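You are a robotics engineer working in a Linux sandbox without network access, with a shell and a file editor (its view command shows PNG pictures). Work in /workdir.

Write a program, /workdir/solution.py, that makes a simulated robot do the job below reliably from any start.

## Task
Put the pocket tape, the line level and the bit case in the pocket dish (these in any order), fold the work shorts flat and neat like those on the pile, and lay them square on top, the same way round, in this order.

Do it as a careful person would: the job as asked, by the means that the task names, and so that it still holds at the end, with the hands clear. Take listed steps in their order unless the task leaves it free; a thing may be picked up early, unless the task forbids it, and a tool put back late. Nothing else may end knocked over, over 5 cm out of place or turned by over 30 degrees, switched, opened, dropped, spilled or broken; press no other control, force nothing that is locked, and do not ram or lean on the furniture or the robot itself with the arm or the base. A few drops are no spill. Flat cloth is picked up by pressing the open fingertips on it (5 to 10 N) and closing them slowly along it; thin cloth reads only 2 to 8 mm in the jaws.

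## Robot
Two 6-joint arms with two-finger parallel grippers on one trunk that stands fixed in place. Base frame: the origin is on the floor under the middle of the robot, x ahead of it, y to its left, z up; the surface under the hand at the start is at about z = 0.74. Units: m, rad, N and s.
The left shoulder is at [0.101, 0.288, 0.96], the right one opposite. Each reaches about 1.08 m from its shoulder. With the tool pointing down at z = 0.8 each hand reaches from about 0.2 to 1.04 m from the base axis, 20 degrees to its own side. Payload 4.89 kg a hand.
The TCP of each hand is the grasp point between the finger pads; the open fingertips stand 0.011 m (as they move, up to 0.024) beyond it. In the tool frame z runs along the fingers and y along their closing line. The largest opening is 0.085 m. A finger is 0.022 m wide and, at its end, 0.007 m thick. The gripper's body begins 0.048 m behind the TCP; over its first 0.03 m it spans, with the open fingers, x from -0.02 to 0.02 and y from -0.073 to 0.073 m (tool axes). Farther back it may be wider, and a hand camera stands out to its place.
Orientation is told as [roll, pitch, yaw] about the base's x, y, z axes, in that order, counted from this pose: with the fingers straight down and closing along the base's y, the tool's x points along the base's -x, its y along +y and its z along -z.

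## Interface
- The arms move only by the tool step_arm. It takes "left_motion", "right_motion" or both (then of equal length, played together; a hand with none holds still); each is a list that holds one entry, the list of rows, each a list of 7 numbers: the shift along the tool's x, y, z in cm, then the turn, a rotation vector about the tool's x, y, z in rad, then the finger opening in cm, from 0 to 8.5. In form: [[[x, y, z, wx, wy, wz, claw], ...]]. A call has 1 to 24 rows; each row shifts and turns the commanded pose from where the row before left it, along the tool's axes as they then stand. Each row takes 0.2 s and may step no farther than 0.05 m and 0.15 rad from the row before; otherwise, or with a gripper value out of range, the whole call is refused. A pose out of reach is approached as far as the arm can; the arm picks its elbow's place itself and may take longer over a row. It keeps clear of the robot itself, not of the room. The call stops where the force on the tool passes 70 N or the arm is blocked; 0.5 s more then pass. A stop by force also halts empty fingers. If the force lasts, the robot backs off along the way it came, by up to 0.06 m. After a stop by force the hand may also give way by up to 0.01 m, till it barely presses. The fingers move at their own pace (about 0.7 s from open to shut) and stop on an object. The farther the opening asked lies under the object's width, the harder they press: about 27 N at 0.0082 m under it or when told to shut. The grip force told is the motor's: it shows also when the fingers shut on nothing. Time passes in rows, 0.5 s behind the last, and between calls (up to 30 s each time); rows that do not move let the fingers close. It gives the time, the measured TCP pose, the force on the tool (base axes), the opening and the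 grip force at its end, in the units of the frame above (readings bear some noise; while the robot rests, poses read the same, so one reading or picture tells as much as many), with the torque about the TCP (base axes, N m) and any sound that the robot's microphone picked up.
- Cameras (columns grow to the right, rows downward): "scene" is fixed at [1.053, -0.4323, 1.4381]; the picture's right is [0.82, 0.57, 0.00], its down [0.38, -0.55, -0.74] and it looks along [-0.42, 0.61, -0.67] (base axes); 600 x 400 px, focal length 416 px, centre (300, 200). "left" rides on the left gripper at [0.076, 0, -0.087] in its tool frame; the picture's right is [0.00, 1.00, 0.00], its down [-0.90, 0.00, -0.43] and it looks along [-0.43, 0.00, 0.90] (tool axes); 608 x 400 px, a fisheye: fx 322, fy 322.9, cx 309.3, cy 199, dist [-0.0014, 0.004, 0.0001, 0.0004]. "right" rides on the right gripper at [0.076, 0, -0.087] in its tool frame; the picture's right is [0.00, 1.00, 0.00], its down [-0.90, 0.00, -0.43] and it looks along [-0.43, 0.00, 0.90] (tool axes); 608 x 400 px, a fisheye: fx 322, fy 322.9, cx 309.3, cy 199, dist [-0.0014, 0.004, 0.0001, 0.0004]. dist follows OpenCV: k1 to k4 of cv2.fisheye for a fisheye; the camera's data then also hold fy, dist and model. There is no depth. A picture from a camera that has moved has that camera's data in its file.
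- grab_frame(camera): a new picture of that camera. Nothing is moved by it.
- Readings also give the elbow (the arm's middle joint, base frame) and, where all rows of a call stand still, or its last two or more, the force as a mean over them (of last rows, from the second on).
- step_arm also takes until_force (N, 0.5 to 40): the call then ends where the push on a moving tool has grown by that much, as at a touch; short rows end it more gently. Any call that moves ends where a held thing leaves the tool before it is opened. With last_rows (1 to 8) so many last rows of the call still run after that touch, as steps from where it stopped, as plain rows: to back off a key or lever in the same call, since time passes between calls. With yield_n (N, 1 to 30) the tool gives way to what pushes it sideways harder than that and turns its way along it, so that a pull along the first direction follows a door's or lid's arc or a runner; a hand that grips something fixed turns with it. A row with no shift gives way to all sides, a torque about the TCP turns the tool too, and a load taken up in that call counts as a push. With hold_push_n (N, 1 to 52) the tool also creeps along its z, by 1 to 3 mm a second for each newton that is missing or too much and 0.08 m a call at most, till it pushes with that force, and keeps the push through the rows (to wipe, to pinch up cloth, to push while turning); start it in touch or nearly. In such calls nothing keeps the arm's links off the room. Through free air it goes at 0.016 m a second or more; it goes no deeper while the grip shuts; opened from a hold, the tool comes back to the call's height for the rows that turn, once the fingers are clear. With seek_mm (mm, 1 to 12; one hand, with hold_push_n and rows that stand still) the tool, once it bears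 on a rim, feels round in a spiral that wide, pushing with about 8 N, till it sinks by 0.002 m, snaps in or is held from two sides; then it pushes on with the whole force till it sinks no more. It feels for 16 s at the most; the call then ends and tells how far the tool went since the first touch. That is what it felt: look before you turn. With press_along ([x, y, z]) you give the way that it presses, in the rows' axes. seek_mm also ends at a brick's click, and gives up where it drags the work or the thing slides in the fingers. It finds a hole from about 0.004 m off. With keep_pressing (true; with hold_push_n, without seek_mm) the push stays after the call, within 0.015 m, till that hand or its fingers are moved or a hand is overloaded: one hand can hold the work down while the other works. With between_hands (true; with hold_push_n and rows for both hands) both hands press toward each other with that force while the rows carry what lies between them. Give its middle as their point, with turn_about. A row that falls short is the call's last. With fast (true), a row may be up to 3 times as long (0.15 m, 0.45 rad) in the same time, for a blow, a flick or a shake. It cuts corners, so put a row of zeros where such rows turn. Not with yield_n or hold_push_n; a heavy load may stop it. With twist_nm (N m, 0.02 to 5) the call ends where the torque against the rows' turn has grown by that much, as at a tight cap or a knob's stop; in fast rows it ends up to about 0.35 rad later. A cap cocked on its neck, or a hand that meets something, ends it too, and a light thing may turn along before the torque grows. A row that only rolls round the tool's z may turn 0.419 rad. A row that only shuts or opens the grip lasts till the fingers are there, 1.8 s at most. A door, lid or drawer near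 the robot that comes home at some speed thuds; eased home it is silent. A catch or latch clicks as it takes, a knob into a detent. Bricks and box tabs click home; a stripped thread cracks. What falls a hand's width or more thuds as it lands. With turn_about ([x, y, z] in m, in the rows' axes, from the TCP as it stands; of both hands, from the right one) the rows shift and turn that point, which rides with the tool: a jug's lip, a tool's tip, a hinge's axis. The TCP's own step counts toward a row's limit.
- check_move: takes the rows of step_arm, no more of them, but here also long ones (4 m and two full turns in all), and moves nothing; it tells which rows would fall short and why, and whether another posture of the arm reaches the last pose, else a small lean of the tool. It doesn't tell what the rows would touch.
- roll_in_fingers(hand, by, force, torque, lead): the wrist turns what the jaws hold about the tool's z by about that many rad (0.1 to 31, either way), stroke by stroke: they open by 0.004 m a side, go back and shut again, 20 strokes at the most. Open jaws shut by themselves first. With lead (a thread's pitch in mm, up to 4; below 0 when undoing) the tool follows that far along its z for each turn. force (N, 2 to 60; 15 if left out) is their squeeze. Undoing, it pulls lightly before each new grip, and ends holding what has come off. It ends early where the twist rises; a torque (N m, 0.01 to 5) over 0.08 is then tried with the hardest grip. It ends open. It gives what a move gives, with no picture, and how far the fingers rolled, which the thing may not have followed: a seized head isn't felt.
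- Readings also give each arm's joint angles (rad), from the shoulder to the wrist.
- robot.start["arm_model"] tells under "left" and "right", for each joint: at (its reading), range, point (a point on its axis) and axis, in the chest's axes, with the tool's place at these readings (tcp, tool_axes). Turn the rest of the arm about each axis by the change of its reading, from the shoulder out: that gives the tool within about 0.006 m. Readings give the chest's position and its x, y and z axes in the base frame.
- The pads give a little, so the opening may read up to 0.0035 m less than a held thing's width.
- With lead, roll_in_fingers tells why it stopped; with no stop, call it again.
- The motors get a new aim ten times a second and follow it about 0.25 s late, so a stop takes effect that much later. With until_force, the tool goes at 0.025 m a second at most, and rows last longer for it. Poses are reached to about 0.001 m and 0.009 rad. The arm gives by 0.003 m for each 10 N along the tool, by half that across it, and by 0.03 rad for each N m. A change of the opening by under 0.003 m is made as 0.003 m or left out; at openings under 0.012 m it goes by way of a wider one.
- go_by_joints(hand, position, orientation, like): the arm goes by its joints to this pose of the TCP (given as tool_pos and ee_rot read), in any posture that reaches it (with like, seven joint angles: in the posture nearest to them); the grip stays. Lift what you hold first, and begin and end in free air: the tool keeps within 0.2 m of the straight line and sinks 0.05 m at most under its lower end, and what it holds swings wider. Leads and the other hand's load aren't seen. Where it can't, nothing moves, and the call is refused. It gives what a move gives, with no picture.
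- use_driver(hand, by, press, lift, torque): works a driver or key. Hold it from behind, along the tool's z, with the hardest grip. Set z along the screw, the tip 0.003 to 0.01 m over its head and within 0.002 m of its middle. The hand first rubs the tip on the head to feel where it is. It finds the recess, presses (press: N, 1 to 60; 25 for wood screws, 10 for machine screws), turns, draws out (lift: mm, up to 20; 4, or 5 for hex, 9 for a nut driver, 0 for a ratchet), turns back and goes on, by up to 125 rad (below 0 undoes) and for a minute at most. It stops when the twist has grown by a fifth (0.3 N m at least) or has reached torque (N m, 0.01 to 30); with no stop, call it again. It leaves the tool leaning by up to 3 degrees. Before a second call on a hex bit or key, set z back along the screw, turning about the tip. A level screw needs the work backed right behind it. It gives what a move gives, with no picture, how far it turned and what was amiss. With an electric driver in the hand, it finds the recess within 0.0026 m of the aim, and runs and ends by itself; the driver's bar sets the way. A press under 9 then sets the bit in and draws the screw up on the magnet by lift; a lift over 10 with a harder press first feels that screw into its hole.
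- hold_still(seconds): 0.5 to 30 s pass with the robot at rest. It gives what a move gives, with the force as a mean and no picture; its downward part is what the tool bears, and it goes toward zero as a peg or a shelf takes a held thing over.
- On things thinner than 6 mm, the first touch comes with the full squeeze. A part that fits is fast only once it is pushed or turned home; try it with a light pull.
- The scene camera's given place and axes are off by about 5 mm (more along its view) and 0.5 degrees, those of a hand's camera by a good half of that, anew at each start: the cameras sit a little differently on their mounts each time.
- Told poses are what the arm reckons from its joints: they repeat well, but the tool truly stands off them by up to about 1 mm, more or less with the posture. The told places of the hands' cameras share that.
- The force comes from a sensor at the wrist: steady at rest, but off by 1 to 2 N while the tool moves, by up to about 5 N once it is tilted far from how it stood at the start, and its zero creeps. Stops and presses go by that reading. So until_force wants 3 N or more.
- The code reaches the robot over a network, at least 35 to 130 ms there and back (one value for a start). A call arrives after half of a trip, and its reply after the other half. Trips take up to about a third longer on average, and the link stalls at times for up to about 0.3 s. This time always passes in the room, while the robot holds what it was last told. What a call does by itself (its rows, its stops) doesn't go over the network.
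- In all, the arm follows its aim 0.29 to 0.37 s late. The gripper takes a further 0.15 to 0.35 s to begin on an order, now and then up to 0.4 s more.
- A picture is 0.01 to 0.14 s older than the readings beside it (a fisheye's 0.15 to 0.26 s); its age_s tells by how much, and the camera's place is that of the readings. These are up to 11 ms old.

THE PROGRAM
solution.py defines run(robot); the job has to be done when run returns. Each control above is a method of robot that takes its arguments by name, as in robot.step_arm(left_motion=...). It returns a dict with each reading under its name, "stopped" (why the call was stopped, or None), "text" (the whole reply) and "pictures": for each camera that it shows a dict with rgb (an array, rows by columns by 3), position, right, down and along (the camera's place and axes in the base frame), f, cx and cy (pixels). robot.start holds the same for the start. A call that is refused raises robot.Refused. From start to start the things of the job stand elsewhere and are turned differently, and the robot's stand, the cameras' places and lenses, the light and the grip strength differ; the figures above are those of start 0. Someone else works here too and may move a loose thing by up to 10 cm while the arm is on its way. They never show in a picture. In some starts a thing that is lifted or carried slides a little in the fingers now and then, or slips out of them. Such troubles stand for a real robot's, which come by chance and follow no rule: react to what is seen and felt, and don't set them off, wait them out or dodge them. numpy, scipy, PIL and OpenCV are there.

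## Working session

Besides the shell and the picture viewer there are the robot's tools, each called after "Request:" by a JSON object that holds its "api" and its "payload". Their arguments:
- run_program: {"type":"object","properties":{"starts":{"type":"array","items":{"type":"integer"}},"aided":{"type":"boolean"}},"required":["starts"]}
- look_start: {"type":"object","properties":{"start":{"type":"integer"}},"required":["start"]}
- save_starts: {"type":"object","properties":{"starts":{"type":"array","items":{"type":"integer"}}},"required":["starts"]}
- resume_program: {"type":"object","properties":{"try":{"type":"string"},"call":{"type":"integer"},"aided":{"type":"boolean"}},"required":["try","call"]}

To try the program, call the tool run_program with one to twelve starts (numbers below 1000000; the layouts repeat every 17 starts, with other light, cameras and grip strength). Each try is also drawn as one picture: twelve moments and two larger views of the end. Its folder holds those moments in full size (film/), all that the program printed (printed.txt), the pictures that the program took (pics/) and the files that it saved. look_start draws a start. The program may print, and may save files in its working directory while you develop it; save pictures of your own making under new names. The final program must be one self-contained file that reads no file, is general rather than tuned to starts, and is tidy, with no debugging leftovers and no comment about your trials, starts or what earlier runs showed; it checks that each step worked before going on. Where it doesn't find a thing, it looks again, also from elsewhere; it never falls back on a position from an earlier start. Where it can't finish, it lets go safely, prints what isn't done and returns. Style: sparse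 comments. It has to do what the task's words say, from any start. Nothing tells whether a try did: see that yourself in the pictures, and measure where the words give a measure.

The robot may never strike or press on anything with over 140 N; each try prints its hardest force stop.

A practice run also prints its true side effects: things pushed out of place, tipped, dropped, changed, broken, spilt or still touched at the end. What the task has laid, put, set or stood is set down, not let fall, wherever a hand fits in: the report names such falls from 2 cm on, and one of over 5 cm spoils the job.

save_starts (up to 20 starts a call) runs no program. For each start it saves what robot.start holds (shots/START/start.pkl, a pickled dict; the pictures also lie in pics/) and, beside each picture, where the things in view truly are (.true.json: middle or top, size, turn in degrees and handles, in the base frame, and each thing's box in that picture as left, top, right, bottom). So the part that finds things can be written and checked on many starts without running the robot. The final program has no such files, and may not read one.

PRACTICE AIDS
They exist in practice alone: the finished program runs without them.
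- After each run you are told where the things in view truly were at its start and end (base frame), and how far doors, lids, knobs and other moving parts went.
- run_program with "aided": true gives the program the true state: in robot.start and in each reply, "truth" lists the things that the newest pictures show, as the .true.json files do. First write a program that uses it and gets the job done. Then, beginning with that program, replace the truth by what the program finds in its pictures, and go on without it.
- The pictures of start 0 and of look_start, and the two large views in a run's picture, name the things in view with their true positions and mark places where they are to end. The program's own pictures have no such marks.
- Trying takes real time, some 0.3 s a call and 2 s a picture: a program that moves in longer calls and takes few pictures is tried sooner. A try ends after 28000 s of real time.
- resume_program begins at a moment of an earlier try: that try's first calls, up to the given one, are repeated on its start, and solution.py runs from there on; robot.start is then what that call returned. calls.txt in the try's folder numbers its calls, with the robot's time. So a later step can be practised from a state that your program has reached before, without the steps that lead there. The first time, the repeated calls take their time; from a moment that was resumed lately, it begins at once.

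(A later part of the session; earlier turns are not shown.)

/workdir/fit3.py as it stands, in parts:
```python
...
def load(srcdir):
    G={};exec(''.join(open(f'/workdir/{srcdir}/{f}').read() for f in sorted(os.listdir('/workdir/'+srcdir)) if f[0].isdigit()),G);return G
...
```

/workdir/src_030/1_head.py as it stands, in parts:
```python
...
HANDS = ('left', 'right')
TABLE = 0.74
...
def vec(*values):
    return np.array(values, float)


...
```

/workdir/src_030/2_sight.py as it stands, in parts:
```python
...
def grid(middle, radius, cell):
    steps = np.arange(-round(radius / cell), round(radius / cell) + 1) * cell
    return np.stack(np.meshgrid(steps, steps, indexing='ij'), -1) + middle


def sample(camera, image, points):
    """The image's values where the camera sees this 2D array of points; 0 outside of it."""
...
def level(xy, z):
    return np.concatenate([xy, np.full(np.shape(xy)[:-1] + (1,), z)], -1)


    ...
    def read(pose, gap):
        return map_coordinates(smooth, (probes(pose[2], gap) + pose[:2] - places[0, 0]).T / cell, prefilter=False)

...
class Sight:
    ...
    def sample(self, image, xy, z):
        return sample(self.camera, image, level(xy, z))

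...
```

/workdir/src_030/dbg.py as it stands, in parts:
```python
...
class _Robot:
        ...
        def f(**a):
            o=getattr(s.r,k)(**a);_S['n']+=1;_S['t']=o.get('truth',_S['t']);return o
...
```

```bash
cd /workdir; cat src/3_* src/4_*
```

```text
Pose = namedtuple('Pose', 'tcp axes claw', defaults=[None] * 3)


def tool(yaw=0.0, lean=0.0, toward=0.0):
    """Tool axes, turned by yaw, with the fingers leaning toward that bearing."""
    tilt = Rotation.from_rotvec(vec(*unit(toward - np.pi / 2), 0) * lean)
    return (tilt * Rotation.from_euler('z', yaw)).as_matrix() @ DOWN


def finger_length(claw):
    return np.interp(claw, [2, 4, 5, 6, 7, 8.5], [0.024, 0.0225, 0.021, 0.019, 0.0165, 0.011])


def touching(xy, z, axes, claw):
    """The pose that has the fingertips' lowest edge at this place."""
    edge = -0.011 * np.clip(axes[2, 0] / 0.15, -1, 1)
    return Pose(vec(*xy, z) - axes @ (edge, 0, finger_length(claw)), axes, claw)


def view(xy, z, yaw=0.0):
    return Pose(vec(*xy, z), tool(yaw, 0.1, yaw + np.pi), WIDE)


class Rig:
    """Both arms, and the pose that each was last told."""

    def __init__(self, robot):
        self.robot, self.reading = robot, robot.start
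        chest = vec(*robot.start['chest position'])
        self.shoulder = {hand: vec(*robot.start['arm_model'][hand]['point'][0][:2], 0) + chest for hand in HANDS}
        self.aim = {hand: Pose(*self.measured(hand), WIDE) for hand in HANDS}
        self.mount_errors = {hand: [] for hand in HANDS}

    def measured(self, hand):
        axes = Rotation.from_euler('xyz', self.reading[hand + '_ee_rot']).as_matrix() @ DOWN
        return vec(*self.reading[hand + '_tool_pos']), axes

    def opening(self, hand):
        return self.reading[hand + '_opening']

    def tips(self, hand):
        tcp, axes, claw = self.aim[hand]
        return tcp + axes[:, 2] * finger_length(max(claw, self.opening(hand) * 100))

    def stretch(self, hand, pose):
        """The distance that the upper arm and forearm have to span."""
        fingers = pose.axes[:, 2]
        wrist = pose.tcp - 0.242 * fingers - self.shoulder[hand]
        far = np.hypot(*wrist[:2])
        pan = bearing(wrist) + np.arcsin(0.133 / far) * (1 if hand == 'left' else -1)
        pitch = np.arctan2(fingers[:2] @ unit(pan), -fingers[2])
        return np.hypot(np.sqrt(far ** 2 - 0.133 ** 2) - 0.1 * np.cos(pitch), wrist[2] - 0.1 * np.sin(pitch))

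    def reach(self, hand, xy, z, axes, claw=0.0):
        """The pose with the fingertips at this place, leaning outward as far as the arm needs."""
        outward = bearing(xy - self.shoulder[hand][:2])
        for lean in np.arange(0, 1.2, 0.02):
            leaning = tool(0, lean, outward) @ DOWN @ axes
            pose = Pose(vec(*xy, z) - leaning[:, 2] * finger_length(claw), leaning, claw)
            if self.stretch(hand, pose) < ARM:
                return pose
        raise Failed(f'the {hand} hand does not reach that far')

    def lean_to(self, hand, xy, z, yaw, toward):
        """The most upright axes, leaning toward that bearing only, with which the hand gets there."""
        for lean in np.arange(0, 1.0, 0.02):
            if self.stretch(hand, touching(xy, z, tool(yaw, lean, toward), 0)) < ARM + 0.002:
                return tool(yaw, lean, toward)
        raise Failed(f'the {hand} hand does not reach that far')

    def play(self, paths, **options):
        """Takes each hand through its poses, one a row. Tells whether it ended at a touch."""
        for first in range(0, max(map(len, paths.values())), 24):
            motions, before = {}, dict(self.aim)
            for hand, path in paths.items():
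                rows = []
                for pose in path[first:first + 24]:
                    tcp, axes, _ = self.aim[hand]
                    turn = Rotation.from_matrix(axes.T @ pose.axes).as_rotvec()
                    rows.append(vec(*100 * axes.T @ (pose.tcp - tcp), *turn, pose.claw).tolist())
                    self.aim[hand] = pose
                motions[hand + '_motion'] = [rows]
            try:
                self.reading = self.robot.step_arm(**motions, **options)
            except self.robot.Refused as reason:
                self.aim = before
                raise Failed(f'a move was refused: {reason}') from None
            short = max([self.settle(hand, bool(options)) for hand in paths])
            stopped = self.reading['stopped']
            if stopped and 'until_force' in options:
                return True
            if stopped or (short > 0.02 and not options):
                raise Failed(stopped or 'an arm fell short of its aim')
        return False

    def settle(self, hand, by_feel):
        """Takes over the measured pose where the hand did not end at its aim, and tells how far off it was."""
        tcp, axes = self.measured(hand)
        tcp -= vec(*self.reading[hand + '_force']) * (0.00015, 0.00015, 0.0003)
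        aim = self.aim[hand]
        miss = np.linalg.norm(tcp - aim.tcp)
        twist = Rotation.from_matrix(aim.axes.T @ axes).magnitude()
        self.aim[hand] = Pose(tcp if by_feel or miss > 0.003 else aim.tcp, axes if twist > 0.04 else aim.axes, aim.claw)
        return miss

    def go(self, ways, step=0.048, **options):
        """Moves the hands together, straight from pose to pose. What a pose leaves out stays as it is."""
        now = {hand: self.aim[hand] for hand in ways}
        paths = {hand: [] for hand in ways}
        for goals in zip_longest(*ways.values(), fillvalue=Pose()):
            goals = {hand: Pose(*(old if new is None else new for old, new in zip(now[hand], goal)))
                     for hand, goal in zip(ways, goals)}
            shifts = {hand: goals[hand].tcp - now[hand].tcp for hand in ways}
            turns = {hand: Rotation.from_matrix(now[hand].axes.T @ goals[hand].axes).as_rotvec() for hand in ways}
            rows = max(max(np.linalg.norm(shifts[hand]) / step, np.linalg.norm(turns[hand]) / 0.145) for hand in ways)
            for t in np.linspace(0, 1, max(1, int(np.ceil(rows))) + 1)[1:]:
                for hand in ways:
                    axes = now[hand].axes @ Rotation.from_rotvec(turns[hand] * t).as_matrix()
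                    paths[hand].append(Pose(now[hand].tcp + shifts[hand] * t, axes, goals[hand].claw))
            now = goals
        return self.play(paths, **options)

    def move(self, hand, *poses, **options):
        return self.go({hand: poses}, **options)

    def look(self, hand, *poses):
        """Goes through the poses, comes to rest and takes a picture."""
        if poses:
            self.move(hand, *poses, Pose())
        camera = dict(self.robot.grab_frame(camera=hand)['pictures'][hand])
        tcp, axes = self.measured(hand)
        error = mount_error(camera, tcp, axes) if self.opening(hand) > 0.084 else None
        if error is not None:
            self.mount_errors[hand].append(error)
        if self.mount_errors[hand]:
            camera['position'] = camera['position'] - axes @ np.median(self.mount_errors[hand], 0)
        return Sight(camera)

    def search(self, hand, views, name, shape, near, radius, **limits):
        """Looks from one place after another until the thing is seen."""
        for pose in views:
            place = self.look(hand, pose).find(shape, near, radius, **limits)
            if place.score > SEEN:
                return place
        raise Failed(f'cannot find {name}')


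ITEM_AREA = vec(0.82, 0.3), 0.3
ITEM_VIEWS = [view((0.78, 0.3), 1.1), view((0.84, 0.2), 1.03), view((0.7, 0.36), 1.05), view((0.74, 0.1), 1.1)]
GRASP, CARRY = 0.003, 0.048
PATCH = grid((0, 0), 1, 0.1).reshape(-1, 2)

Found = namedtuple('Found', 'place shape sight')
Hold = namedtuple('Hold', 'yaw shift length width')


def least_score(place, dish):
    """A thing that has slipped at the dish may lie tilted or half hidden, and fit its outline less well."""
    return GLIMPSED if dish.covers(place.xy, DISH_SIZE, 0.03) else SEEN


def survey(rig, wanted):
    """The dish and the things that are seen. Looks on from other places until the wanted ones are."""
    dish, fits = Place(None, 0, 0), {name: [] for name in ITEMS}
    for pose in ITEM_VIEWS:
        sight = rig.look('left', pose)
        if dish.score < SEEN:
            dish = sight.find(DISH, *ITEM_AREA)
        for name, item in ITEMS.items():
            fits[name] += [Found(sight.find(shape, *ITEM_AREA), shape, sight) for shape in item.shapes]
        best = {name: max(fits[name], key=lambda found: min(found.place.score, 0.9)) for name in ITEMS}
        if dish.score >= SEEN and all(best[name].place.score > CLEAR for name in wanted):
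            break
    if dish.score < SEEN:
        raise Failed('cannot find the pocket dish')
    return dish, {name: found for name, found in best.items() if found.place.score > least_score(found.place, dish)}


def taken(points, others, margin=0.0):
    return sum(place.covers(points, size_of(shape), margin) for place, shape, _ in others)


def choose_hold(found, dish, others):
    """The hold, and the gap beside the thing, that keep the fingers off its neighbours."""
    place, shape, sight = found
    length, width = size_of(shape)
    holds = [Hold(place.angle + turn, side * max(0.007, (along - across) / 4), along, across)
             for turn, along, across in ((0, length, width), (np.pi / 2, width, length)) for side in (0, 1, -1)]
    cloth = sight.mask('cloth', 0.12) & (sight.saturation < 0.45)

    def crowding(choice):
        hold, gap = choice
        finger = np.stack(np.meshgrid(np.linspace(-0.015, 0.015, 16), np.linspace(0, gap + 0.011, 12)), -1)
        tips = np.vstack([(finger + (hold.shift, hold.width / 2)) * (1, side) for side in (-1, 1)])
        tips = place.xy + turned(tips, hold.yaw)
        wall = dish.covers(tips, DISH_SIZE, 0.002) & ~dish.covers(tips, DISH_SIZE, -0.006)
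        clutter = 4 * wall + 2 * taken(tips, others, 0.002) + 0.5 * sight.sample(cloth, tips, TABLE + 0.004)
        return clutter.mean() - 5 * gap + 3 * abs(hold.shift) + 2 * min(hold.width - width, 0.03)

    choices = [(hold, gap) for hold in holds for gap in (0.011, 0.008, 0.005) if hold.width + 2 * gap < 0.0851]
    hold, gap = min(choices, key=crowding)
    yaw = wrap(hold.yaw, np.pi)
    return hold._replace(yaw=yaw, shift=hold.shift * np.cos(yaw - hold.yaw)), gap


def over(rig, xy, z, yaw, claw):
    """The left hand's pose at a small thing. Near the wall the wrist leans away from it."""
    away = np.clip((xy[1] - 0.41) / 0.3, 0, 0.2)
    return rig.reach('left', xy, z, tool(yaw, away, np.pi / 2), claw)


def pick(rig, found, dish, others):
    """Takes the thing by two of its sides. At the dish it may lie on the rim or on another thing."""
    place, shape, _ = found
    hold, gap = choose_hold(found, dish, others)
    sight = rig.look('left', over(rig, place.xy, TABLE + 0.085, hold.yaw, WIDE))
    floors = np.linspace(DISH_FLOOR, DISH_RIM + 0.004, 7) if dish.covers(place.xy, DISH_SIZE, 0.01) else [TABLE]
    fits = [(sight.find(shape, place.xy, 0.02, place.angle, floor=floor), floor) for floor in floors]
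    best = max(close.score for close, _ in fits)
    if best < least_score(place, dish):
        raise Failed('it is no longer there')
    fits = [(close, floor) for close, floor in fits if close.score > best - 0.03]
    close, floor = fits[(len(fits) - 1) // 2]

    hold = hold._replace(yaw=hold.yaw + close.angle - place.angle)
    xy, z = close.xy + hold.shift * unit(hold.yaw), max(TABLE + GRASP, floor + 0.001)
    grip = over(rig, xy, z, hold.yaw, 100 * hold.width)
    above = grip.tcp + (shape.heights[1] + 0.015) * UP
    rig.move('left', Pose(above, grip.axes), Pose(claw=min(WIDE, 100 * (hold.width + 2 * gap))))
    if rig.move('left', Pose(grip.tcp), step=0.005, until_force=5):
        if rig.aim['left'].tcp[2] > grip.tcp[2] + (0.004 if floor == TABLE else 0.012):
            raise Failed('the fingers met something')
        rig.move('left', Pose(rig.aim['left'].tcp + 0.003 * UP))
    rig.move('left', Pose(claw=0), Pose())
    if not 0.01 < rig.opening('left') < hold.width + 0.012:
        raise Failed('the fingers missed it')
    rig.move('left', Pose(grip.tcp + (TABLE + CARRY - min(floor, DISH_FLOOR + 0.015)) * UP), step=0.025)
    return hold


def choose_spot(slot, hold, dish, others):
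    """The place nearest to the slot that has room for the thing and for the opening fingers."""
    dish = dish._replace(angle=wrap(dish.angle, np.pi))
    room = PATCH * (max(hold.length / 2, abs(hold.shift) + 0.011) + 0.004, hold.width / 2 + 0.016)

    def crowding(spot):
        points = spot.spread(room)
        blocked = 3 * ~dish.covers(points, DISH_SIZE, -0.004) + taken(points, others)
        return np.mean(blocked + (dish.local(points) - (slot, 0)) ** 2 @ (3, 1))

    spots = dish.spread(grid((0, 0), 0.06, 0.005).reshape(-1, 2))
    return min((Place(xy, dish.angle + turn) for xy in spots for turn in (0, np.pi / 2)), key=crowding)


def put(rig, hold, spot):
    """Sets the held thing down in the dish, or else takes it back."""
    yaw = hold.yaw + wrap(spot.angle - hold.yaw, np.pi)
    lifted = rig.aim['left']
    high, low = (over(rig, spot.xy + hold.shift * unit(yaw), z, yaw, 100 * hold.width)._replace(claw=0)
                 for z in (rig.tips('left')[2], DISH_FLOOR - 0.002))
    rig.move('left', high, Pose(), step=0.035)
    if rig.opening('left') < 0.01:
        raise Failed('it has left the fingers')
    rig.move('left', low, step=0.005, until_force=4)
    # A thing that has slid in the fingers touches down early, but not as high as the rim.
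    if rig.tips('left')[2] > DISH_RIM - 0.003:
        rig.move('left', high, lifted, step=0.035)
        raise Failed('it does not go into the dish')


def set_free(rig, hand):
    """Sets down whatever the hand holds, opens a little and rises."""
    height = rig.tips(hand)[2] - TABLE
    if rig.aim[hand].claw == 0 and rig.opening(hand) > 0.002 and height > 0.018:
        rig.move(hand, Pose(rig.aim[hand].tcp - (height - GRASP) * UP), step=0.005, until_force=4)
    rig.move(hand, Pose(claw=min(WIDE, 100 * rig.opening(hand) + 1.2)))
    rig.move(hand, Pose(rig.aim[hand].tcp + max(0.0, TABLE + 0.085 - rig.tips(hand)[2]) * UP))


def lies_in(found, dish, others, margin):
    """Whether the thing is within the dish's walls and not on top of the others."""
    body = found.place.spread(PATCH * size_of(found.shape) / 2)
    outline = found.place.spread(found.shape.outline)
    return dish.covers(outline, DISH_SIZE, margin).all() and np.mean(taken(body, others)) < 0.15


def fill_dish(rig):
    """Puts the pocket things in the dish, and gives the dish."""
    tries, inside = dict.fromkeys(ITEMS, 0), {}
    while True:
        dish, seen = survey(rig, ITEMS.keys() - inside.keys())
        for name, found in seen.items():
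            settled = inside.pop(name, None) or tries[name] >= 4
            if lies_in(found, dish, *(((), 0.006) if settled else (inside.values(), 0.002))):
                inside[name] = found
        missing = [name for name in ITEMS if name not in inside]
        if not missing:
            return dish
        left = [name for name in missing if name in seen and tries[name] < 8]
        if not left:
            raise Failed('left over: ' + ', '.join(missing))
        name = min(left, key=lambda name: tries[name] // 3)
        tries[name] += 1
        try:
            hold = pick(rig, seen[name], dish, [found for other, found in seen.items() if other != name])
            put(rig, hold, choose_spot(ITEMS[name].slot, hold, dish, inside.values()))
        except Failed as trouble:
            print(f'Once more with the {name}: {trouble}')
        set_free(rig, 'left')
```

```bash
cd /workdir; cat src/5_* src/6_* src/dbg.py src/dev.py; cat sides.py; cat etest3.py
```

```text
SHORTS_VIEWS = [view((0.76, -0.15), 1.17), view((0.78, -0.1), 1.1), view((0.8, -0.3), 1.1)]
PILE_VIEWS = [view((0.78, -0.67), 1.1), view((0.7, -0.75), 1.1), view((0.8, -0.52), 1.1)]
ASIDE = Pose(vec(0.7, 0.3, 0.97), tool(-0.6), WIDE)

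# The folded shorts are towed by a corner, opposite the waist's. They swing about a pivot, like a trailer on its axle.
CORNER, DIAGONAL = vec(-0.118, -0.091), vec(0.237, 0.235)
DRAWBAR, TRAIL = 0.175, 0.85


def pinch(rig, hand, xy, z, axes, claw, force, to=0.0, hover=0.025):
    """Presses the open fingertips on the cloth and closes them slowly along it."""
    rig.move(hand, touching(xy, z + hover, axes, claw), touching(xy, z - 0.001, axes, claw))
    openings = [*np.linspace(claw, to, int(np.ceil((claw - to) / 0.7)) + 1)[1:], to, to]
    down = {} if axes[2, 2] < -0.999 else {'press_along': (-UP @ axes).tolist()}
    rig.play({hand: [rig.aim[hand]._replace(claw=opening) for opening in openings]}, hold_push_n=force, **down)


def take(rig, hand, xy, z, axes, claw, force, least, hover=0.025):
    """Pinches until the jaws hold all the layers."""
    for more in (0, 2, 4):
        with suppress(Failed):
            pinch(rig, hand, xy, z, axes, claw, force + more, hover=hover)
            if least <= rig.opening(hand) < 0.025:
                return
        rig.move(hand, Pose(claw=claw / 2), Pose(claw=claw), touching(xy, z + hover, axes, claw))
    raise Failed('the fingers do not get hold of the cloth')


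def release(rig, hands, way, stroke=0.03):
    """Opens slowly and draws the fingers out along the way, which smooths the pinched ridge."""
    ways = {}
    for hand in hands:
        tips, axes = rig.tips(hand), rig.aim[hand].axes
        ways[hand] = [Pose(claw=1.5), Pose(claw=3)] + [
            rig.reach(hand, tips[:2] + way * stroke * part, tips[2] + rise, axes, 3)
            for part, rise in ((0.33, 0.002), (0.67, 0.004), (1, 0.008), (1, 0.06))]
    rig.go(ways)


def let_go(rig):
    """Brings what the hands hold down over the table and frees them."""
    shut = [hand for hand in HANDS if rig.aim[hand].claw == 0 and rig.tips(hand)[2] > PILE_TOP + 0.04]
    if shut:
        ahead = vec(max(0.0, 0.75 - np.mean([rig.tips(hand)[0] for hand in shut])), 0, 0)
        sink = min(rig.tips(hand)[2] for hand in shut) - PILE_TOP - 0.04
        rig.go({hand: [Pose(rig.aim[hand].tcp + ahead), Pose(rig.aim[hand].tcp + ahead - sink * UP)] for hand in shut})
    for hand in HANDS:
        set_free(rig, hand)


def carry_ridge(rig, half, stations, step=0.04):
    """Takes a ridge of cloth, held at both ends, through stations (middle, height, angle, each hand's axes on it)."""
    rig.go({hand: [rig.reach(hand, middle + side * half * unit(angle), z, tool(angle) @ DOWN @ grips[hand])
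                   for middle, z, angle, grips in stations]
            for hand, side in zip(HANDS, (-1, 1))}, step)


def find_pile(rig):
    pile = rig.search('right', PILE_VIEWS, 'the pile', PILE, vec(0.8, -0.67), 0.25)
    closer = look_at_pile(rig, pile).find(PILE, pile.xy, 0.11, pile.angle)
    return closer if closer.score > SEEN else pile


def look_at_pile(rig, pile):
    return rig.look('right', rig.reach('right', pile.xy - (0.01, 0), 1.09, tool(0, 0.1, np.pi), WIDE))


def find_shorts(rig, pile, folds):
    """How many folds the shorts have, as many as before or one more, and their place."""
    stages = [(OPEN, vec(0.66, -0.15), 0.2, 0, 0.6), (HALF, vec(0.82, 0.12), 0.2, -1.35, 0.4),
              (FOLDED, pile.xy + (0.06, 0.28), 0.25, 0.5, 0.8)]
    for pose in SHORTS_VIEWS:
        sight = rig.look('right', pose)
        places = [sight.find(*stage, pile) for stage in stages[folds:folds + 2]]
        best = np.argmax([place.score for place in places])
        if places[best].score > SEEN:
            return folds + best, places[best]
    raise Failed('cannot find the shorts lying flat')


def confirm(rig, shape, place, tolerance):
    """A last look from close by, in case the shorts have been moved."""
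    seen = rig.look('left').find(shape, place.xy, 0.11, place.angle, 0.1)
    if seen.score > SEEN and np.linalg.norm(seen.at(0.15, 0) - place.at(0.15, 0)) > tolerance:
        raise Failed('the shorts have been moved')


def fold_lengthwise(rig, shorts, dish):
    """Lifts the shorts by their middle line, so that the halves hang together, and drapes them over the table's edge."""
    angle, along = shorts.angle, 0.45
    while np.linalg.norm(shorts.at(along, 0) - rig.shoulder['right'][:2]) > 1.055:
        along -= 0.005
    hem, waist, half = shorts.at(0.04, 0), shorts.at(along, 0), (along - 0.04) / 2
    upright, sideways = tool(angle), tool(angle, 0.6, angle - np.pi / 2)
    forward = rig.lean_to('right', waist, TABLE + 0.004, angle, angle)
    rig.go({'left': [touching(hem, TABLE + 0.18, upright, WIDE), touching(hem, TABLE + 0.08, upright, WIDE), Pose()],
            'right': [Pose(vec(*shorts.at(0.26, -0.25), TABLE + 0.16), forward, 6)]})
    confirm(rig, OPEN, shorts, 0.015)

    # The first stroke draws both legs together, the second takes them.
    pinch(rig, 'left', hem, TABLE + 0.004, upright, WIDE, 6, to=2)
    rig.move('left', Pose(vec(*hem, TABLE + 0.045)), Pose(claw=7), Pose())
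    take(rig, 'left', hem, TABLE + 0.004, upright, 7, 8, 0.003, hover=0.015)
    rig.go({'left': [rig.reach('left', hem, TABLE + 0.03, sideways)],
            'right': [Pose(vec(*shorts.at(0.33, -0.12), TABLE + 0.1))]})
    take(rig, 'right', waist, TABLE + 0.004, forward, 6, 8, 0.0055)

    laid, middle = -1.3, (hem + waist) / 2
    way = unit(laid + np.pi / 2)
    end = vec(0.865, min(middle[1] + 0.05, min(dish.at(*corner)[1] for corner in DISH.outline) - 0.26))
    start, hung = end - 0.4 * way, middle - (0.14, 0)
    low = {'left': tool(-angle) @ DOWN @ sideways, 'right': tool(-angle) @ DOWN @ forward}
    rising, high = {**low, 'right': tool(0, 0.3)}, {'left': tool(), 'right': tool(0, 0.3)}
    carry_ridge(rig, half, [(middle - (0.04, 0), TABLE + 0.09, angle, low),
                            (middle - (0.08, 0), TABLE + 0.19, angle / 2 - 0.25, rising),
                            (hung, TABLE + 0.3, -0.6, rising)]
                + [(hung + (start - hung) * t, TABLE + 0.32, -0.6 + (laid + 0.6) * t, high) for t in (0.33, 0.66, 1)])
    carry_ridge(rig, half, [(start + way * far, TABLE + height, laid, high)
                            for far, height in ((0, 0.14), (0.1, 0.14), (0.27, 0.06), (0.37, 0.017), (0.4, 0.017))])
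    release(rig, HANDS, way, 0.07)


def held_at(grip, angle):
    return Place(grip - turned(CORNER, angle), angle)


def fold_across(rig, half, pile):
    """Lifts the shorts across the crotch and lays them by the pile, waist on top. The right hand keeps hold."""
    inner, outer = half.at(0.213, -0.035), half.at(0.2, -0.255)
    angle = bearing(outer - inner)
    axes = {'left': rig.lean_to('left', inner, TABLE + 0.008, angle, angle + np.pi),
            'right': tool(angle + np.pi, 0.5, angle + np.pi)}
    rig.go({'left': [Pose(vec(0.72, 0.15, 0.92), tool(-2), 7), touching(inner, TABLE + 0.08, axes['left'], 7), Pose()],
            'right': [Pose(vec(0.55, -0.3, 0.9), axes['right'], 7), touching(outer, TABLE + 0.08, axes['right'], 7)]})
    confirm(rig, HALF, half, 0.045)
    for hand, xy in zip(HANDS, (inner, outer)):
        take(rig, hand, xy, TABLE + 0.008, axes[hand], 7, 10, 0.006)

    heading, grip = 0.95, vec(0.9, pile.xy[1] + 0.33)
    laid, way = heading - np.pi / 2, -unit(heading)
    end = grip - 0.11 * unit(laid)
    start, hung = end - 0.27 * way, vec(0.76, inner[1] + 0.03)
    low = {'left': tool(), 'right': tool(np.pi, 0.5, np.pi)}
    high = {'left': tool(0, 0.2), 'right': tool(np.pi)}
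    carry_ridge(rig, 0.11, [((inner + outer) / 2, TABLE + 0.07, angle, low), (hung, TABLE + 0.18, angle + 0.4, low),
                            (hung, TABLE + 0.28, angle + 0.9, low)]
                + [(hung + (start - hung) * t, TABLE + 0.29, angle + 0.9 + (laid - angle - 0.9) * t, high)
                   for t in (0.33, 0.66, 1)])
    carry_ridge(rig, 0.11, [(start + way * 0.27 * t, TABLE + 0.29 - 0.265 * min(1, t / 0.87), laid, high)
                            for t in np.linspace(0, 1, 7)[1:]], 0.035)
    release(rig, ['left'], way)
    folded = held_at(grip, heading + 0.055)
    sight = rig.look('left', Pose(vec(0.66, 0.0, 0.95), tool(-0.5), WIDE), view((0.7, 0.0), 1.08, -0.2))
    if sight.find(FOLDED, folded.xy, 0.05, folded.angle).score < 0.4:
        raise Failed('the cross fold does not lie flat')
    return folded


def towing_path(start, goal, trail):
    """Places through which the shorts slide from start to goal, with the pivot trailing at that bearing."""
    pivot = CORNER + DRAWBAR * unit(trail)
    way = goal.at(*pivot) - start.at(*pivot)
    length = np.linalg.norm(way)
    count = max(2, round(length / 0.028))
    t = (np.arange(count) + 0.5) / count

    def headings(bend, t):
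        return start.angle + wrap(goal.angle - start.angle) * t + bend * np.sin(np.pi * t)

    def steps(bend):
        return -unit(headings(bend, t) + trail).T

    bend = min(np.linspace(-3, 3, 401) * length, key=lambda b: abs(wrap(bearing(steps(b).sum(0)) - bearing(way))))
    track = start.at(*pivot) + np.cumsum(steps(bend), 0) * length / np.linalg.norm(steps(bend).sum(0))
    return [Place(xy - turned(pivot, angle), angle) for xy, angle in zip(track, headings(bend, t + 0.5 / count))]


def towing_pose(rig, shorts, z):
    return rig.reach('right', shorts.at(*CORNER), z, tool(min(shorts.angle + np.pi / 2, 2.6)))


def take_corner(rig, shorts, pile):
    corner = shorts.at(*CORNER)
    z = (PILE_TOP if pile.covers(corner, PILE_SIZE, 0.04) else TABLE) + 0.018
    take(rig, 'right', corner, z, towing_pose(rig, shorts, z).axes, 7, 8, 0.006, hover=0.06)


def tow(rig, path, heights=repeat(TABLE + 0.065)):
    rig.move('right', *(towing_pose(rig, place, z) for place, z in zip(path, heights)), step=0.035)
    if rig.opening('right') < 0.002:
        raise Failed('the cloth has left the fingers')


def watching(rig, pile):
    """The left hand's pose with its camera as nearly over the pile's left side as it gets."""
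    spot = pile.at(0.02, 0.35)
    outward = bearing(spot - rig.shoulder['left'][:2])
    axes = tool(0.7, 0.5, outward)
    poses = [Pose(vec(*spot - back * unit(outward), 1.15) - axes @ (0.076, 0, -0.087), axes, WIDE)
             for back in np.arange(0, 0.6, 0.01)]
    return next(pose for pose in poses if rig.stretch('left', pose) < ARM - 0.005)


def diagonal(sight, shorts):
    """The way from the towed corner to the waist's, as it is seen, or else as it is expected."""
    local = grid(CORNER + DIAGONAL + 0.01, 0.07, 0.001)
    colour = sight.sample(sight.saturation * sight.mask('cloth', 0.08), shorts.spread(local), TABLE + 0.012)
    cloth = local[binary_opening(colour > 0.6 * np.percentile(colour, 95), np.ones((3, 3)))]
    if not len(cloth):
        return DIAGONAL
    way = cloth[cloth.sum(1) > cloth.sum(1).max() - 0.006].mean(0) - CORNER
    print('swing', round(bearing(way) - bearing(DIAGONAL), 3), np.linalg.norm(way).round(3))
    return way if 0.31 < np.linalg.norm(way) < 0.37 else DIAGONAL


def centred(pile, span):
    """Where shorts with a diagonal of this length lie evenly on the pile."""
    return Place(pile.at(*vec(0.0065, -0.002) - (span - np.linalg.norm(DIAGONAL)) * vec(0.35, 0.55)), pile.angle)


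def lay_on_pile(rig, shorts, pile):
    """Tows the shorts onto the pile, steering step by step as they climb it, and lets go."""
    path = [shorts] + towing_path(shorts, pile, TRAIL)[:-7]
    tow(rig, path)
    rig.move('left', watching(rig, pile), Pose())
    shorts, trail, spans = path[-1], TRAIL, []
    for gain in [0] + [2] * 11:
        way = diagonal(rig.look('left'), shorts)
        swing = bearing(way) - bearing(DIAGONAL)
        spans.append(np.linalg.norm(way))
        trail = np.clip(trail - gain * swing, TRAIL - 0.2, TRAIL + 0.35)
        path = towing_path(held_at(shorts.at(*CORNER), shorts.angle + swing), centred(pile, np.median(spans)), trail)
        if len(path) == 2:
            break
        tow(rig, path[:1])
        shorts = path[0]
    tow(rig, path[-2:], (PILE_TOP + 0.028, PILE_TOP + 0.021))
    release(rig, ['right'], -unit(pile.angle))
    rig.go({'left': [ASIDE], 'right': [Pose(rig.aim['right'].tcp + 0.05 * UP)]})


def overhang(sight, pile):
    """How far any cloth sticks out over the pile's sides."""
    local = grid((0, 0), 0.3, 0.002)
    cloth = sight.sample(sight.mask('cloth', 0.12), pile.spread(local), PILE_TOP + 0.008) > 0.5
    _, parts = cv2.connectedComponents(cv2.morphologyEx(cloth.astype(np.uint8), cv2.MORPH_OPEN, np.ones((5, 5))))
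    return (np.abs(local[parts == parts[len(local) // 2, len(local) // 2]]) - PILE_SIZE / 2).max()


def stack_shorts(rig, dish):
    """Takes the shorts from however they lie to the next stage, until they are on the pile."""
    rig.move('left', ASIDE)
    pile, folds = find_pile(rig), 0
    for _ in range(6):
        folds, shorts = find_shorts(rig, pile, folds)
        try:
            if folds == 0:
                fold_lengthwise(rig, shorts, dish)
                rig.move('left', ASIDE)
                pile = find_pile(rig)
                continue
            if folds == 1:
                shorts = fold_across(rig, shorts, pile)
            else:
                take_corner(rig, shorts, pile)
            lay_on_pile(rig, shorts, pile)
            break
        except Failed as trouble:
            print(f'Once more with the shorts: {trouble}')
            let_go(rig)
            rig.move('left', ASIDE)
    else:
        raise Failed('the shorts keep getting away')
    over = overhang(look_at_pile(rig, pile), pile)
    print('overhang', round(over, 3))
    if over > 0.015:
        raise Failed(f'they stick out by {100 * over:.1f} cm')


def run(robot):
    rig = Rig(robot)
    undone = ['the pocket things are not all in the dish', 'the shorts do not lie folded square on the pile']
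    try:
        tcp = rig.aim['left'].tcp
        rig.go({'left': [Pose(vec(max(tcp[0], 0.35), min(tcp[1], 0.33), tcp[2]))], 'right': PILE_VIEWS[:1]})
        dish = fill_dish(rig)
        del undone[0]
        stack_shorts(rig, dish)
        print('Done.')
    except Failed as trouble:
        print(f'Not done: {" and ".join(undone)} ({trouble}).')
        with suppress(Failed):
            let_go(rig)


import pickle as _pk, inspect as _in
_run=run;_find=Sight.find;_look=Rig.look;_play=Rig.play
_S={'n':0,'t':None,'log':open('log.txt','w')}
def _log(*a): print(*a,file=_S['log'],flush=True)
def _who(): return '<'.join(f.function for f in _in.stack()[2:7] if f.function not in('go','move','run','look','play','_look2','_play2','<module>'))
class _Robot:
    def __init__(s,r): s.r=r;s.start=dict(r.start);s.Refused=r.Refused
    def __getattr__(s,k):
        def f(**a):
            o=getattr(s.r,k)(**a);_S['n']+=1;_S['t']=o.get('truth',_S['t']);return o
        return f
def _find2(self,shape,*a,**k):
    p=_find(self,shape,*a,**k)
    nm=[n for n,v in globals().items() if v is shape]+[shape.colour]
    _log('    find',nm[0],p.xy.round(4),round(p.angle,3),round(p.score,2));return p
def _look2(self,hand,*a):
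    s=_look(self,hand,*a);w=_who()
    _pk.dump({'pictures':{hand:s.camera},'truth':_S['t'] or [],'who':w,'aim':{h:tuple(v) for h,v in self.aim.items()}},open(f"c{_S['n']:03d}.pkl",'wb'))
    _log(_S['n'],'look',hand,w);return s
def _play2(self,paths,**o):
    try: return _play(self,paths,**o)
    finally:
        r=self.reading
        _log(_S['n'],r['time_s'],_who().split('<')[0],*[f"{h[0]}{np.round(r[h+'_tool_pos'],3).tolist()} F{r[h+'_force'][2]} op{r[h+'_opening']*1000:.1f}" for h in paths],r['stopped'] or '')
Sight.find=_find2;Rig.look=_look2;Rig.play=_play2
def run(robot):
    r=_Robot(robot)
    r.start.setdefault('arm_model',{'left':{'point':[[.06,.42,0]]},'right':{'point':[[.06,-.42,0]]}})
    (globals().get('_main') or _run)(r)


_PILES={174.0:(.8382,-.7157,.095),156.6:(.8674,-.6695,.03),176.1:(.8052,-.7204,-.298),194.9:(.8554,-.688,.166),185.6:(.7927,-.7333,.321),166.8:(.805,-.5979,-.267)}
def _setup(robot):
    rig=Rig(robot);rig.aim['right']=rig.aim['right']._replace(claw=0)
    x,y,a=_PILES[min(_PILES,key=lambda t:abs(t-robot.start['time_s']))]
    pile=Place(vec(x,y),a);_log('pile',x,y,a)
    return rig,pile,held_at(vec(.9,y+.33),1.005)
def _main(robot):
    global find_pile,find_shorts,fold_across,tow
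    rig,pile,shorts=_setup(robot)
    fs,tw,n=find_shorts,tow,[0,0]
    find_pile=lambda rig:pile
    fold_across=lambda *a:shorts
    def find_shorts(*a):
        n[0]+=1
        return (1,shorts) if n[0]==1 else fs(*a)
    at={.095:1,-.298:4,-.267:2}[pile.angle]
    def tow(rig,path,*a):
        n[1]+=1
        if n[1]==at:
            tw(rig,path[:4],*a);rig.move('right',Pose(claw=3),Pose(),Pose(rig.aim['right'].tcp+(0,-.02,.03)),Pose(claw=0));raise Failed('test')
        tw(rig,path,*a)
    stack_shorts(rig,None)
"extents of the top pack on each side of the pile, against the waist distance"
import pickle,glob,sys,os,re
exec(''.join(open(f'/workdir/src/{f}').read() for f in sorted(os.listdir('/workdir/src')) if f[0].isdigit()))
A=[]
for d in sorted(sum((glob.glob(f'runs/{a}*') for a in sys.argv[1].split(',')),[]),key=lambda d:(d[:8],int(re.findall(r'\d+',d)[1]))):
    R=[pickle.load(open(g,'rb')) for g in sorted(glob.glob(d+'/c*.pkl'))]
    L=[r for r in R if r['who'].startswith('look_at_pile<stack')];b=[r for r in R if r['who'].startswith('look_at_pile<find_pile')]
    if not L or not b: continue
    def ext(s,P,z):
        local=grid((0,0),.3,.001);cloth=s.sample(s.mask('cloth',.12),P.spread(local),z)>.5
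        _,parts=cv2.connectedComponents(cv2.morphologyEx(cloth.astype(np.uint8),cv2.MORPH_OPEN,np.ones((9,9))))
        q=local[parts==parts[300,300]];return np.r_[-q.min(0),q.max(0)][[0,2,1,3]]-np.repeat(PILE_SIZE/2,2)
    s0=Sight(b[-1]['pictures']['right']);P=s0.find(PILE,vec(.8,-.67),.2)
    e=ext(Sight(L[-1]['pictures']['right']),P,PILE_TOP+.008)
    r=[float(l.split()[2]) for l in open(d+'/printed.txt') if l.startswith('swing')]
    A.append([np.median(r),P.angle,*e]);print(d[5:],P.xy.round(3),f'{P.angle:5.2f} r {np.median(r):.3f}  near far right left',(e*1e3).round().astype(int),' bare pile',(ext(s0,P,PILE_TOP-.004)*1e3).round().astype(int))
A=np.array(A);print('mean',A.mean(0).round(4),'\nsd',A.std(0).round(4))
for k,n in enumerate('near far right left'.split()): print(n,np.linalg.lstsq(np.c_[A[:,0]-.337,A[:,1],np.ones(len(A))],A[:,2+k],rcond=None)[0].round(4))
import pickle,json,glob,sys,os,re
exec(''.join(open(f'/workdir/src/{f}').read() for f in sorted(os.listdir('/workdir/src')) if f[0].isdigit()))
ims=[];f=lambda q:str(tuple(int(round(v)) for v in q)).replace(' ','')
def key(w,T,a=0):
    c=T.local(np.array(w['corners']+w['own_corners']+[w['neck']])[:,:2])*1e3;l=turned(c,-a)
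    return c[np.argmax(l@(-1,1))],c[np.argmax(l@(-1,-1))],c[8],c[4],c[5],c[6],c[7]
for d in sorted(sum((glob.glob(f'runs/{a}*') for a in sys.argv[1].split(',')),[]),key=lambda d:(d[:8],int(re.findall(r'\d+',d)[1]))):
    R=[pickle.load(open(g,'rb')) for g in sorted(glob.glob(d+'/c*.pkl'))]
    L=[r for r in R if 'square_up' in r['who'] or r['who'].startswith('look_at_pile<stack')]
    if not L: continue
    b=[r for r in R if r['who'].startswith(('find_pile','look_at_pile<find_pile'))]
    if b: b=b[-1];P=Sight(b['pictures']['right']).find(PILE,vec(.8,-.67),.2)
    else: x,y,a=map(float,re.search(r'pile (.*)',open(d+'/log.txt').read())[1].split());P=Place(vec(x,y),a);b=L[0]
    W=lambda r:[t for t in r['truth'] if t['name']=='work shorts'][0]
    for k,r in enumerate(L):
        s=Sight(r['pictures']['right'])
        msg=f'{d[5:]} {k} pile {P.xy.round(2)} {P.angle:.2f} oh {overhang(s,P):.3f}'
        if r['truth']:
            t=max([t for t in b['truth'] if t['name']=='folded shorts'],key=lambda t:t['centre'][2]);T=Place(vec(*t['centre'][:2]),np.radians(t['yaw']+90))
            NL,NR,neck,h1,h2,w1,w2=key(W(r),T)
            msg+=f" NL{f(NL)} NR{f(NR)} neck{f(neck)} hem{f(h1)}{f(h2)} waist{f(w1)}{f(w2)} top {W(r)['top_z']} left {bearing(neck-NL):.3f} near {bearing(NL-NR)-np.pi/2:.3f}"
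            if len(sys.argv)>2:
              for q in [r for r in R if r['who'].startswith(('lay_on','fold_across'))]:
                tcp,axes,_=q['aim']['right'];g=(tcp+axes[:,2]*.024)[:2];c=np.array(W(q)['corners'])[:,:2]
                nk=vec(*W(q)['neck'][:2]);a=bearing(nk-g)-.72;NL,NR,neck,h1,h2,w1,w2=key(W(q),Place(g,a));a+=bearing(neck-NL)
                NL,NR,neck,h1,h2,w1,w2=key(W(q),Place(g,a))
                msg+=f"\n      grip{f(P.local(g)*1e3)} left {a-P.angle:.3f} NL{f(NL)} NR{f(NR)} neck{f(neck)} hem{f(h1)} waist{f(w1)}"
        print(msg)
        g=grid((0.0,0),.2,.0015)[::-1,::-1];im=np.ascontiguousarray(s.sample(s.camera['rgb'],P.xy+turned(g,P.angle),.784).astype(np.uint8)[:,:,::-1])
        px=lambda q:tuple(int(round(v)) for v in((g[0,0]-P.local(q))/.0015)[::-1])
        cv2.polylines(im,[np.array([px(P.at(*q)) for q in box(.278,.317,0)])],True,(255,0,0),1)
        cv2.putText(im,d[5:]+f' {k}',(3,12),0,.4,(0,0,255),1);ims.append((k,im))
ims=[i for k,i in sorted(ims,key=lambda a:a[0])]
while len(ims)%6: ims.append(ims[0]*0)
cv2.imwrite('v/a.png',np.vstack([np.hstack(ims[i:i+6]) for i in range(0,len(ims),6)]))
```

```bash
cd /workdir; ls shots | wc -l; ls shots | tr '\n' ' '; ls runs/030_start49; cat > expo.py <<'E'
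import pickle,glob,sys,os,re
exec(''.join(open(f'/workdir/src/{f}').read() for f in sorted(os.listdir('/workdir/src')) if f[0].isdigit()))
for d in sorted(sum((glob.glob(f'runs/{a}*') for a in sys.argv[1].split(',')),[]),key=lambda d:int(re.findall(r'\d+',d)[1])):
    R=[pickle.load(open(g,'rb')) for g in sorted(glob.glob(d+'/c*.pkl'))]
    out=[]
    for hand in HANDS:
        W=[]
        for r in R:
            if hand in r['pictures']:
                c=r['pictures'][hand];rgb=c['rgb'].astype(np.float32)
                below=sample(c,rgb,level(grid(vec(*c['position'][:2])+(.15,0),.35,.01),TABLE)).reshape(-1,3);l=below.min(1)
                W.append(np.median(below[l>=np.percentile(l[l>0],85)],0))
        W=np.array(W);out.append(f'{hand} {W.min(0).round().astype(int)}..{W.max(0).round().astype(int)}')
    print(d[5:],*out)
E
python3 expo.py 026,030,029
```

```text
37
0 1 10 11 12 13 14 15 16 17 18 19 2 20 21 22 23 24 25 26 27 28 29 3 30 31 32 33 34 35 36 4 5 6 7 8 9 c003.pkl
c005.pkl
c015.pkl
c017.pkl
c027.pkl
c029.pkl
c039.pkl
c042.pkl
c044.pkl
c046.pkl
c048.pkl
c062.pkl
c064.pkl
c066.pkl
c068.pkl
c077.pkl
c080.pkl
c082.pkl
c084.pkl
c086.pkl
c088.pkl
c090.pkl
c095.pkl
calls.txt
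film
film.png
log.txt
pics
printed.txt
solution.py
026_start37 left [175 172 164]..[222 219 212] right [190 188 183]..[228 227 223]
029_start37 left [173 170 162]..[210 207 200] right [203 201 196]..[230 228 225]
026_start38 left [169 158 152]..[201 191 184] right [191 188 182]..[206 203 197]
029_start38 left [171 161 154]..[202 193 186] right [197 194 187]..[219 215 210]
026_start39 left [174 169 162]..[220 214 206] right [222 208 197]..[255 243 229]
029_start39 left [167 161 154]..[215 209 202] right [215 200 187]..[234 220 207]
026_start40 left [162 163 162]..[194 197 197] right [182 174 171]..[213 204 200]
029_start40 left [166 167 166]..[200 203 203] right [176 169 166]..[224 215 211]
026_start41 left [163 152 137]..[202 191 175] right [187 170 151]..[212 194 175]
029_start41 left [154 145 130]..[212 201 184] right [179 161 142]..[212 193 174]
026_start42 left [141 140 133]..[180 179 171] right [163 162 155]..[188 187 180]
029_start42 left [151 150 143]..[181 180 171] right [164 163 157]..[181 180 173]
026_start43 left [168 160 149]..[212 202 191] right [182 176 166]..[203 197 187]Traceback (most recent call last):
  File "/workdir/expo.py", line 13, in <module>
    W=np.array(W);out.append(f'{hand} {W.min(0).round().astype(int)}..{W.max(0).round().astype(int)}')
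                                       ~~~~~^^^
    return umr_minimum(a, axis, None, out, keepdims, initial, where)
ValueError: zero-size array to reduction operation minimum which has no identity
```

```bash
cd /workdir; sed -i 's/        W=np.array(W);/        W=np.array(W or [[0,0,0]]);/' expo.py; python3 expo.py 026,030 | tail -18
python3 - <<'E'
import pickle,glob,cv2,numpy as np
ims=[]
for g in sorted(glob.glob('runs/030_start49/c*.pkl')):
    r=pickle.load(open(g,'rb'))
    for h,c in r['pictures'].items():
        im=cv2.resize(np.ascontiguousarray(c['rgb'][:,:,::-1]),None,fx=.5,fy=.5);cv2.putText(im,g[-8:-4]+h,(3,12),0,.4,(0,0,255),1);ims.append(im)
while len(ims)%5: ims.append(ims[0]*0)
cv2.imwrite('v/a.png',np.vstack([np.hstack(ims[i:i+5]) for i in range(0,len(ims),5)]))
E
grep -E "find|look" runs/030_start49/log.txt
```

```text
026_start43 left [168 160 149]..[212 202 191] right [182 176 166]..[203 197 187]
026_start44 left [160 158 151]..[184 183 176] right [183 177 168]..[202 195 186]
026_start45 left [170 158 146]..[221 208 194] right [182 175 165]..[232 225 216]
026_start46 left [158 156 148]..[198 196 189] right [174 171 161]..[203 199 192]
026_start47 left [163 160 151]..[199 195 186] right [177 170 160]..[207 199 188]
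026_start48 left [141 139 129]..[184 182 173] right [157 157 149]..[186 187 181]
030_start49 left [167 168 164]..[203 204 200] right [255 255 255]..[255 255 255]
030_start50 left [149 140 132]..[205 194 186] right [173 164 155]..[215 205 196]
030_start51 left [154 153 146]..[190 190 182] right [166 169 168]..[186 189 189]
030_start52 left [171 164 154]..[210 201 191] right [198 201 198]..[214 217 214]
030_start53 left [153 151 151]..[204 201 202] right [182 181 174]..[206 205 199]
030_start54 left [164 164 159]..[199 201 198] right [176 168 159]..[216 207 197]
030_start55 left [139 133 122]..[171 164 152] right [168 169 164]..[196 197 192]
030_start56 left [180 172 162]..[223 214 203] right [193 197 196]..[215 221 222]
030_start57 left [166 165 155]..[209 208 197] right [177 173 169]..[207 202 197]
030_start58 left [160 166 164]..[197 204 204] right [171 169 163]..[206 204 198]
030_start59 left [176 169 162]..[221 214 207] right [176 176 168]..[192 192 185]
030_start60 left [178 175 164]..[209 207 195] right [187 184 177]..[214 212 205]
3 look left survey<fill_dish
    find DISH [0.8979 0.2449] -0.538 1.0
    find orange [0.7086 0.3083] -0.86 1.0
    find yellow [0.6931 0.2005] 1.134 0.99
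    find yellow [0.6978 0.2121] -0.394 0.68
    find blue [0.6157 0.1908] -0.569 1.0
    find blue [0.6161 0.1898] -0.566 0.71
5 look left pick<fill_dish
    find orange [0.7083 0.3087] -0.864 1.0
15 look left survey<fill_dish
    find DISH [0.8979 0.2443] -0.541 1.0
    find orange [0.897  0.2415] 1.032 1.0
    find yellow [0.6936 0.2002] -0.422 0.99
    find yellow [0.6983 0.2118] -0.426 0.68
    find blue [0.6165 0.1904] -0.568 1.0
    find blue [0.6201 0.1947] -0.582 0.71
17 look left pick<fill_dish
    find yellow [0.6946 0.2013] -0.398 0.99
27 look left survey<fill_dish
    find DISH [0.8982 0.2432] -0.546 1.0
    find orange [0.8977 0.2403] 1.024 0.82
    find yellow [0.862  0.2646] -0.57 0.94
    find yellow [0.8513 0.2708] 1.006 0.67
    find blue [0.6161 0.1909] -0.57 1.0
    find blue [0.6162 0.1897] -0.566 0.69
29 look left pick<fill_dish
    find blue [0.6166 0.191 ] -0.569 1.0
39 look left survey<fill_dish
    find DISH [0.898  0.2445] -0.541 1.0
    find orange [0.8981 0.2414] 1.023 0.82
    find yellow [0.8622 0.2656] -0.576 0.93
    find yellow [0.8517 0.2717] 1.02 0.67
    find blue [0.9404 0.2168] -0.564 0.87
    find blue [0.932  0.2255] -0.579 0.46
42 look right search<find_pile<stack_shorts
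    find PILE [ 0.7566 -0.7223] 0.052 1.0
43 77.5 look_at_pile r[0.747, -0.722, 1.101] F0.0 op85.3 
44 look right look_at_pile<find_pile<stack_shorts
    find PILE [ 0.7284 -0.72  ] 0.046 0.07
45 81.2 find_shorts r[0.756, -0.151, 1.168] F-0.2 op85.3 
46 look right find_shorts<stack_shorts
    find OPEN [ 0.6198 -0.1925] 0.004 1.0
    find HALF [0.9348 0.0721] -1.747 0.39
48 look left confirm<fold_lengthwise<stack_shorts
    find OPEN [ 0.6173 -0.1919] 0.001 1.0
62 look right search<find_pile<stack_shorts
    find PILE [ 0.7562 -0.7227] 0.053 1.0
63 139.4 look_at_pile r[0.749, -0.722, 1.103] F-0.3 op84.8 
64 look right look_at_pile<find_pile<stack_shorts
    find PILE [ 0.7615 -0.7215] 0.032 0.26
65 143.3 find_shorts r[0.758, -0.148, 1.17] F0.3 op84.8 
66 look right find_shorts<stack_shorts
    find OPEN [ 0.6807 -0.2634] 0.492 0.23
    find HALF [0.8574 0.1069] -1.378 0.89
68 look left confirm<fold_across<stack_shorts
    find HALF [0.8523 0.1233] -1.383 0.83
77 look left fold_across<stack_shorts
    find FOLDED [ 0.8832 -0.2528] 1.017 0.95
80 look left lay_on_pile<stack_shorts
82 look left lay_on_pile<stack_shorts
84 look left lay_on_pile<stack_shorts
86 look left lay_on_pile<stack_shorts
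88 look left lay_on_pile<stack_shorts
90 look left lay_on_pile<stack_shorts
94 198.3 look_at_pile r[0.746, -0.721, 1.1] F-0.1 op85.3 
95 look right look_at_pile<stack_shorts
```

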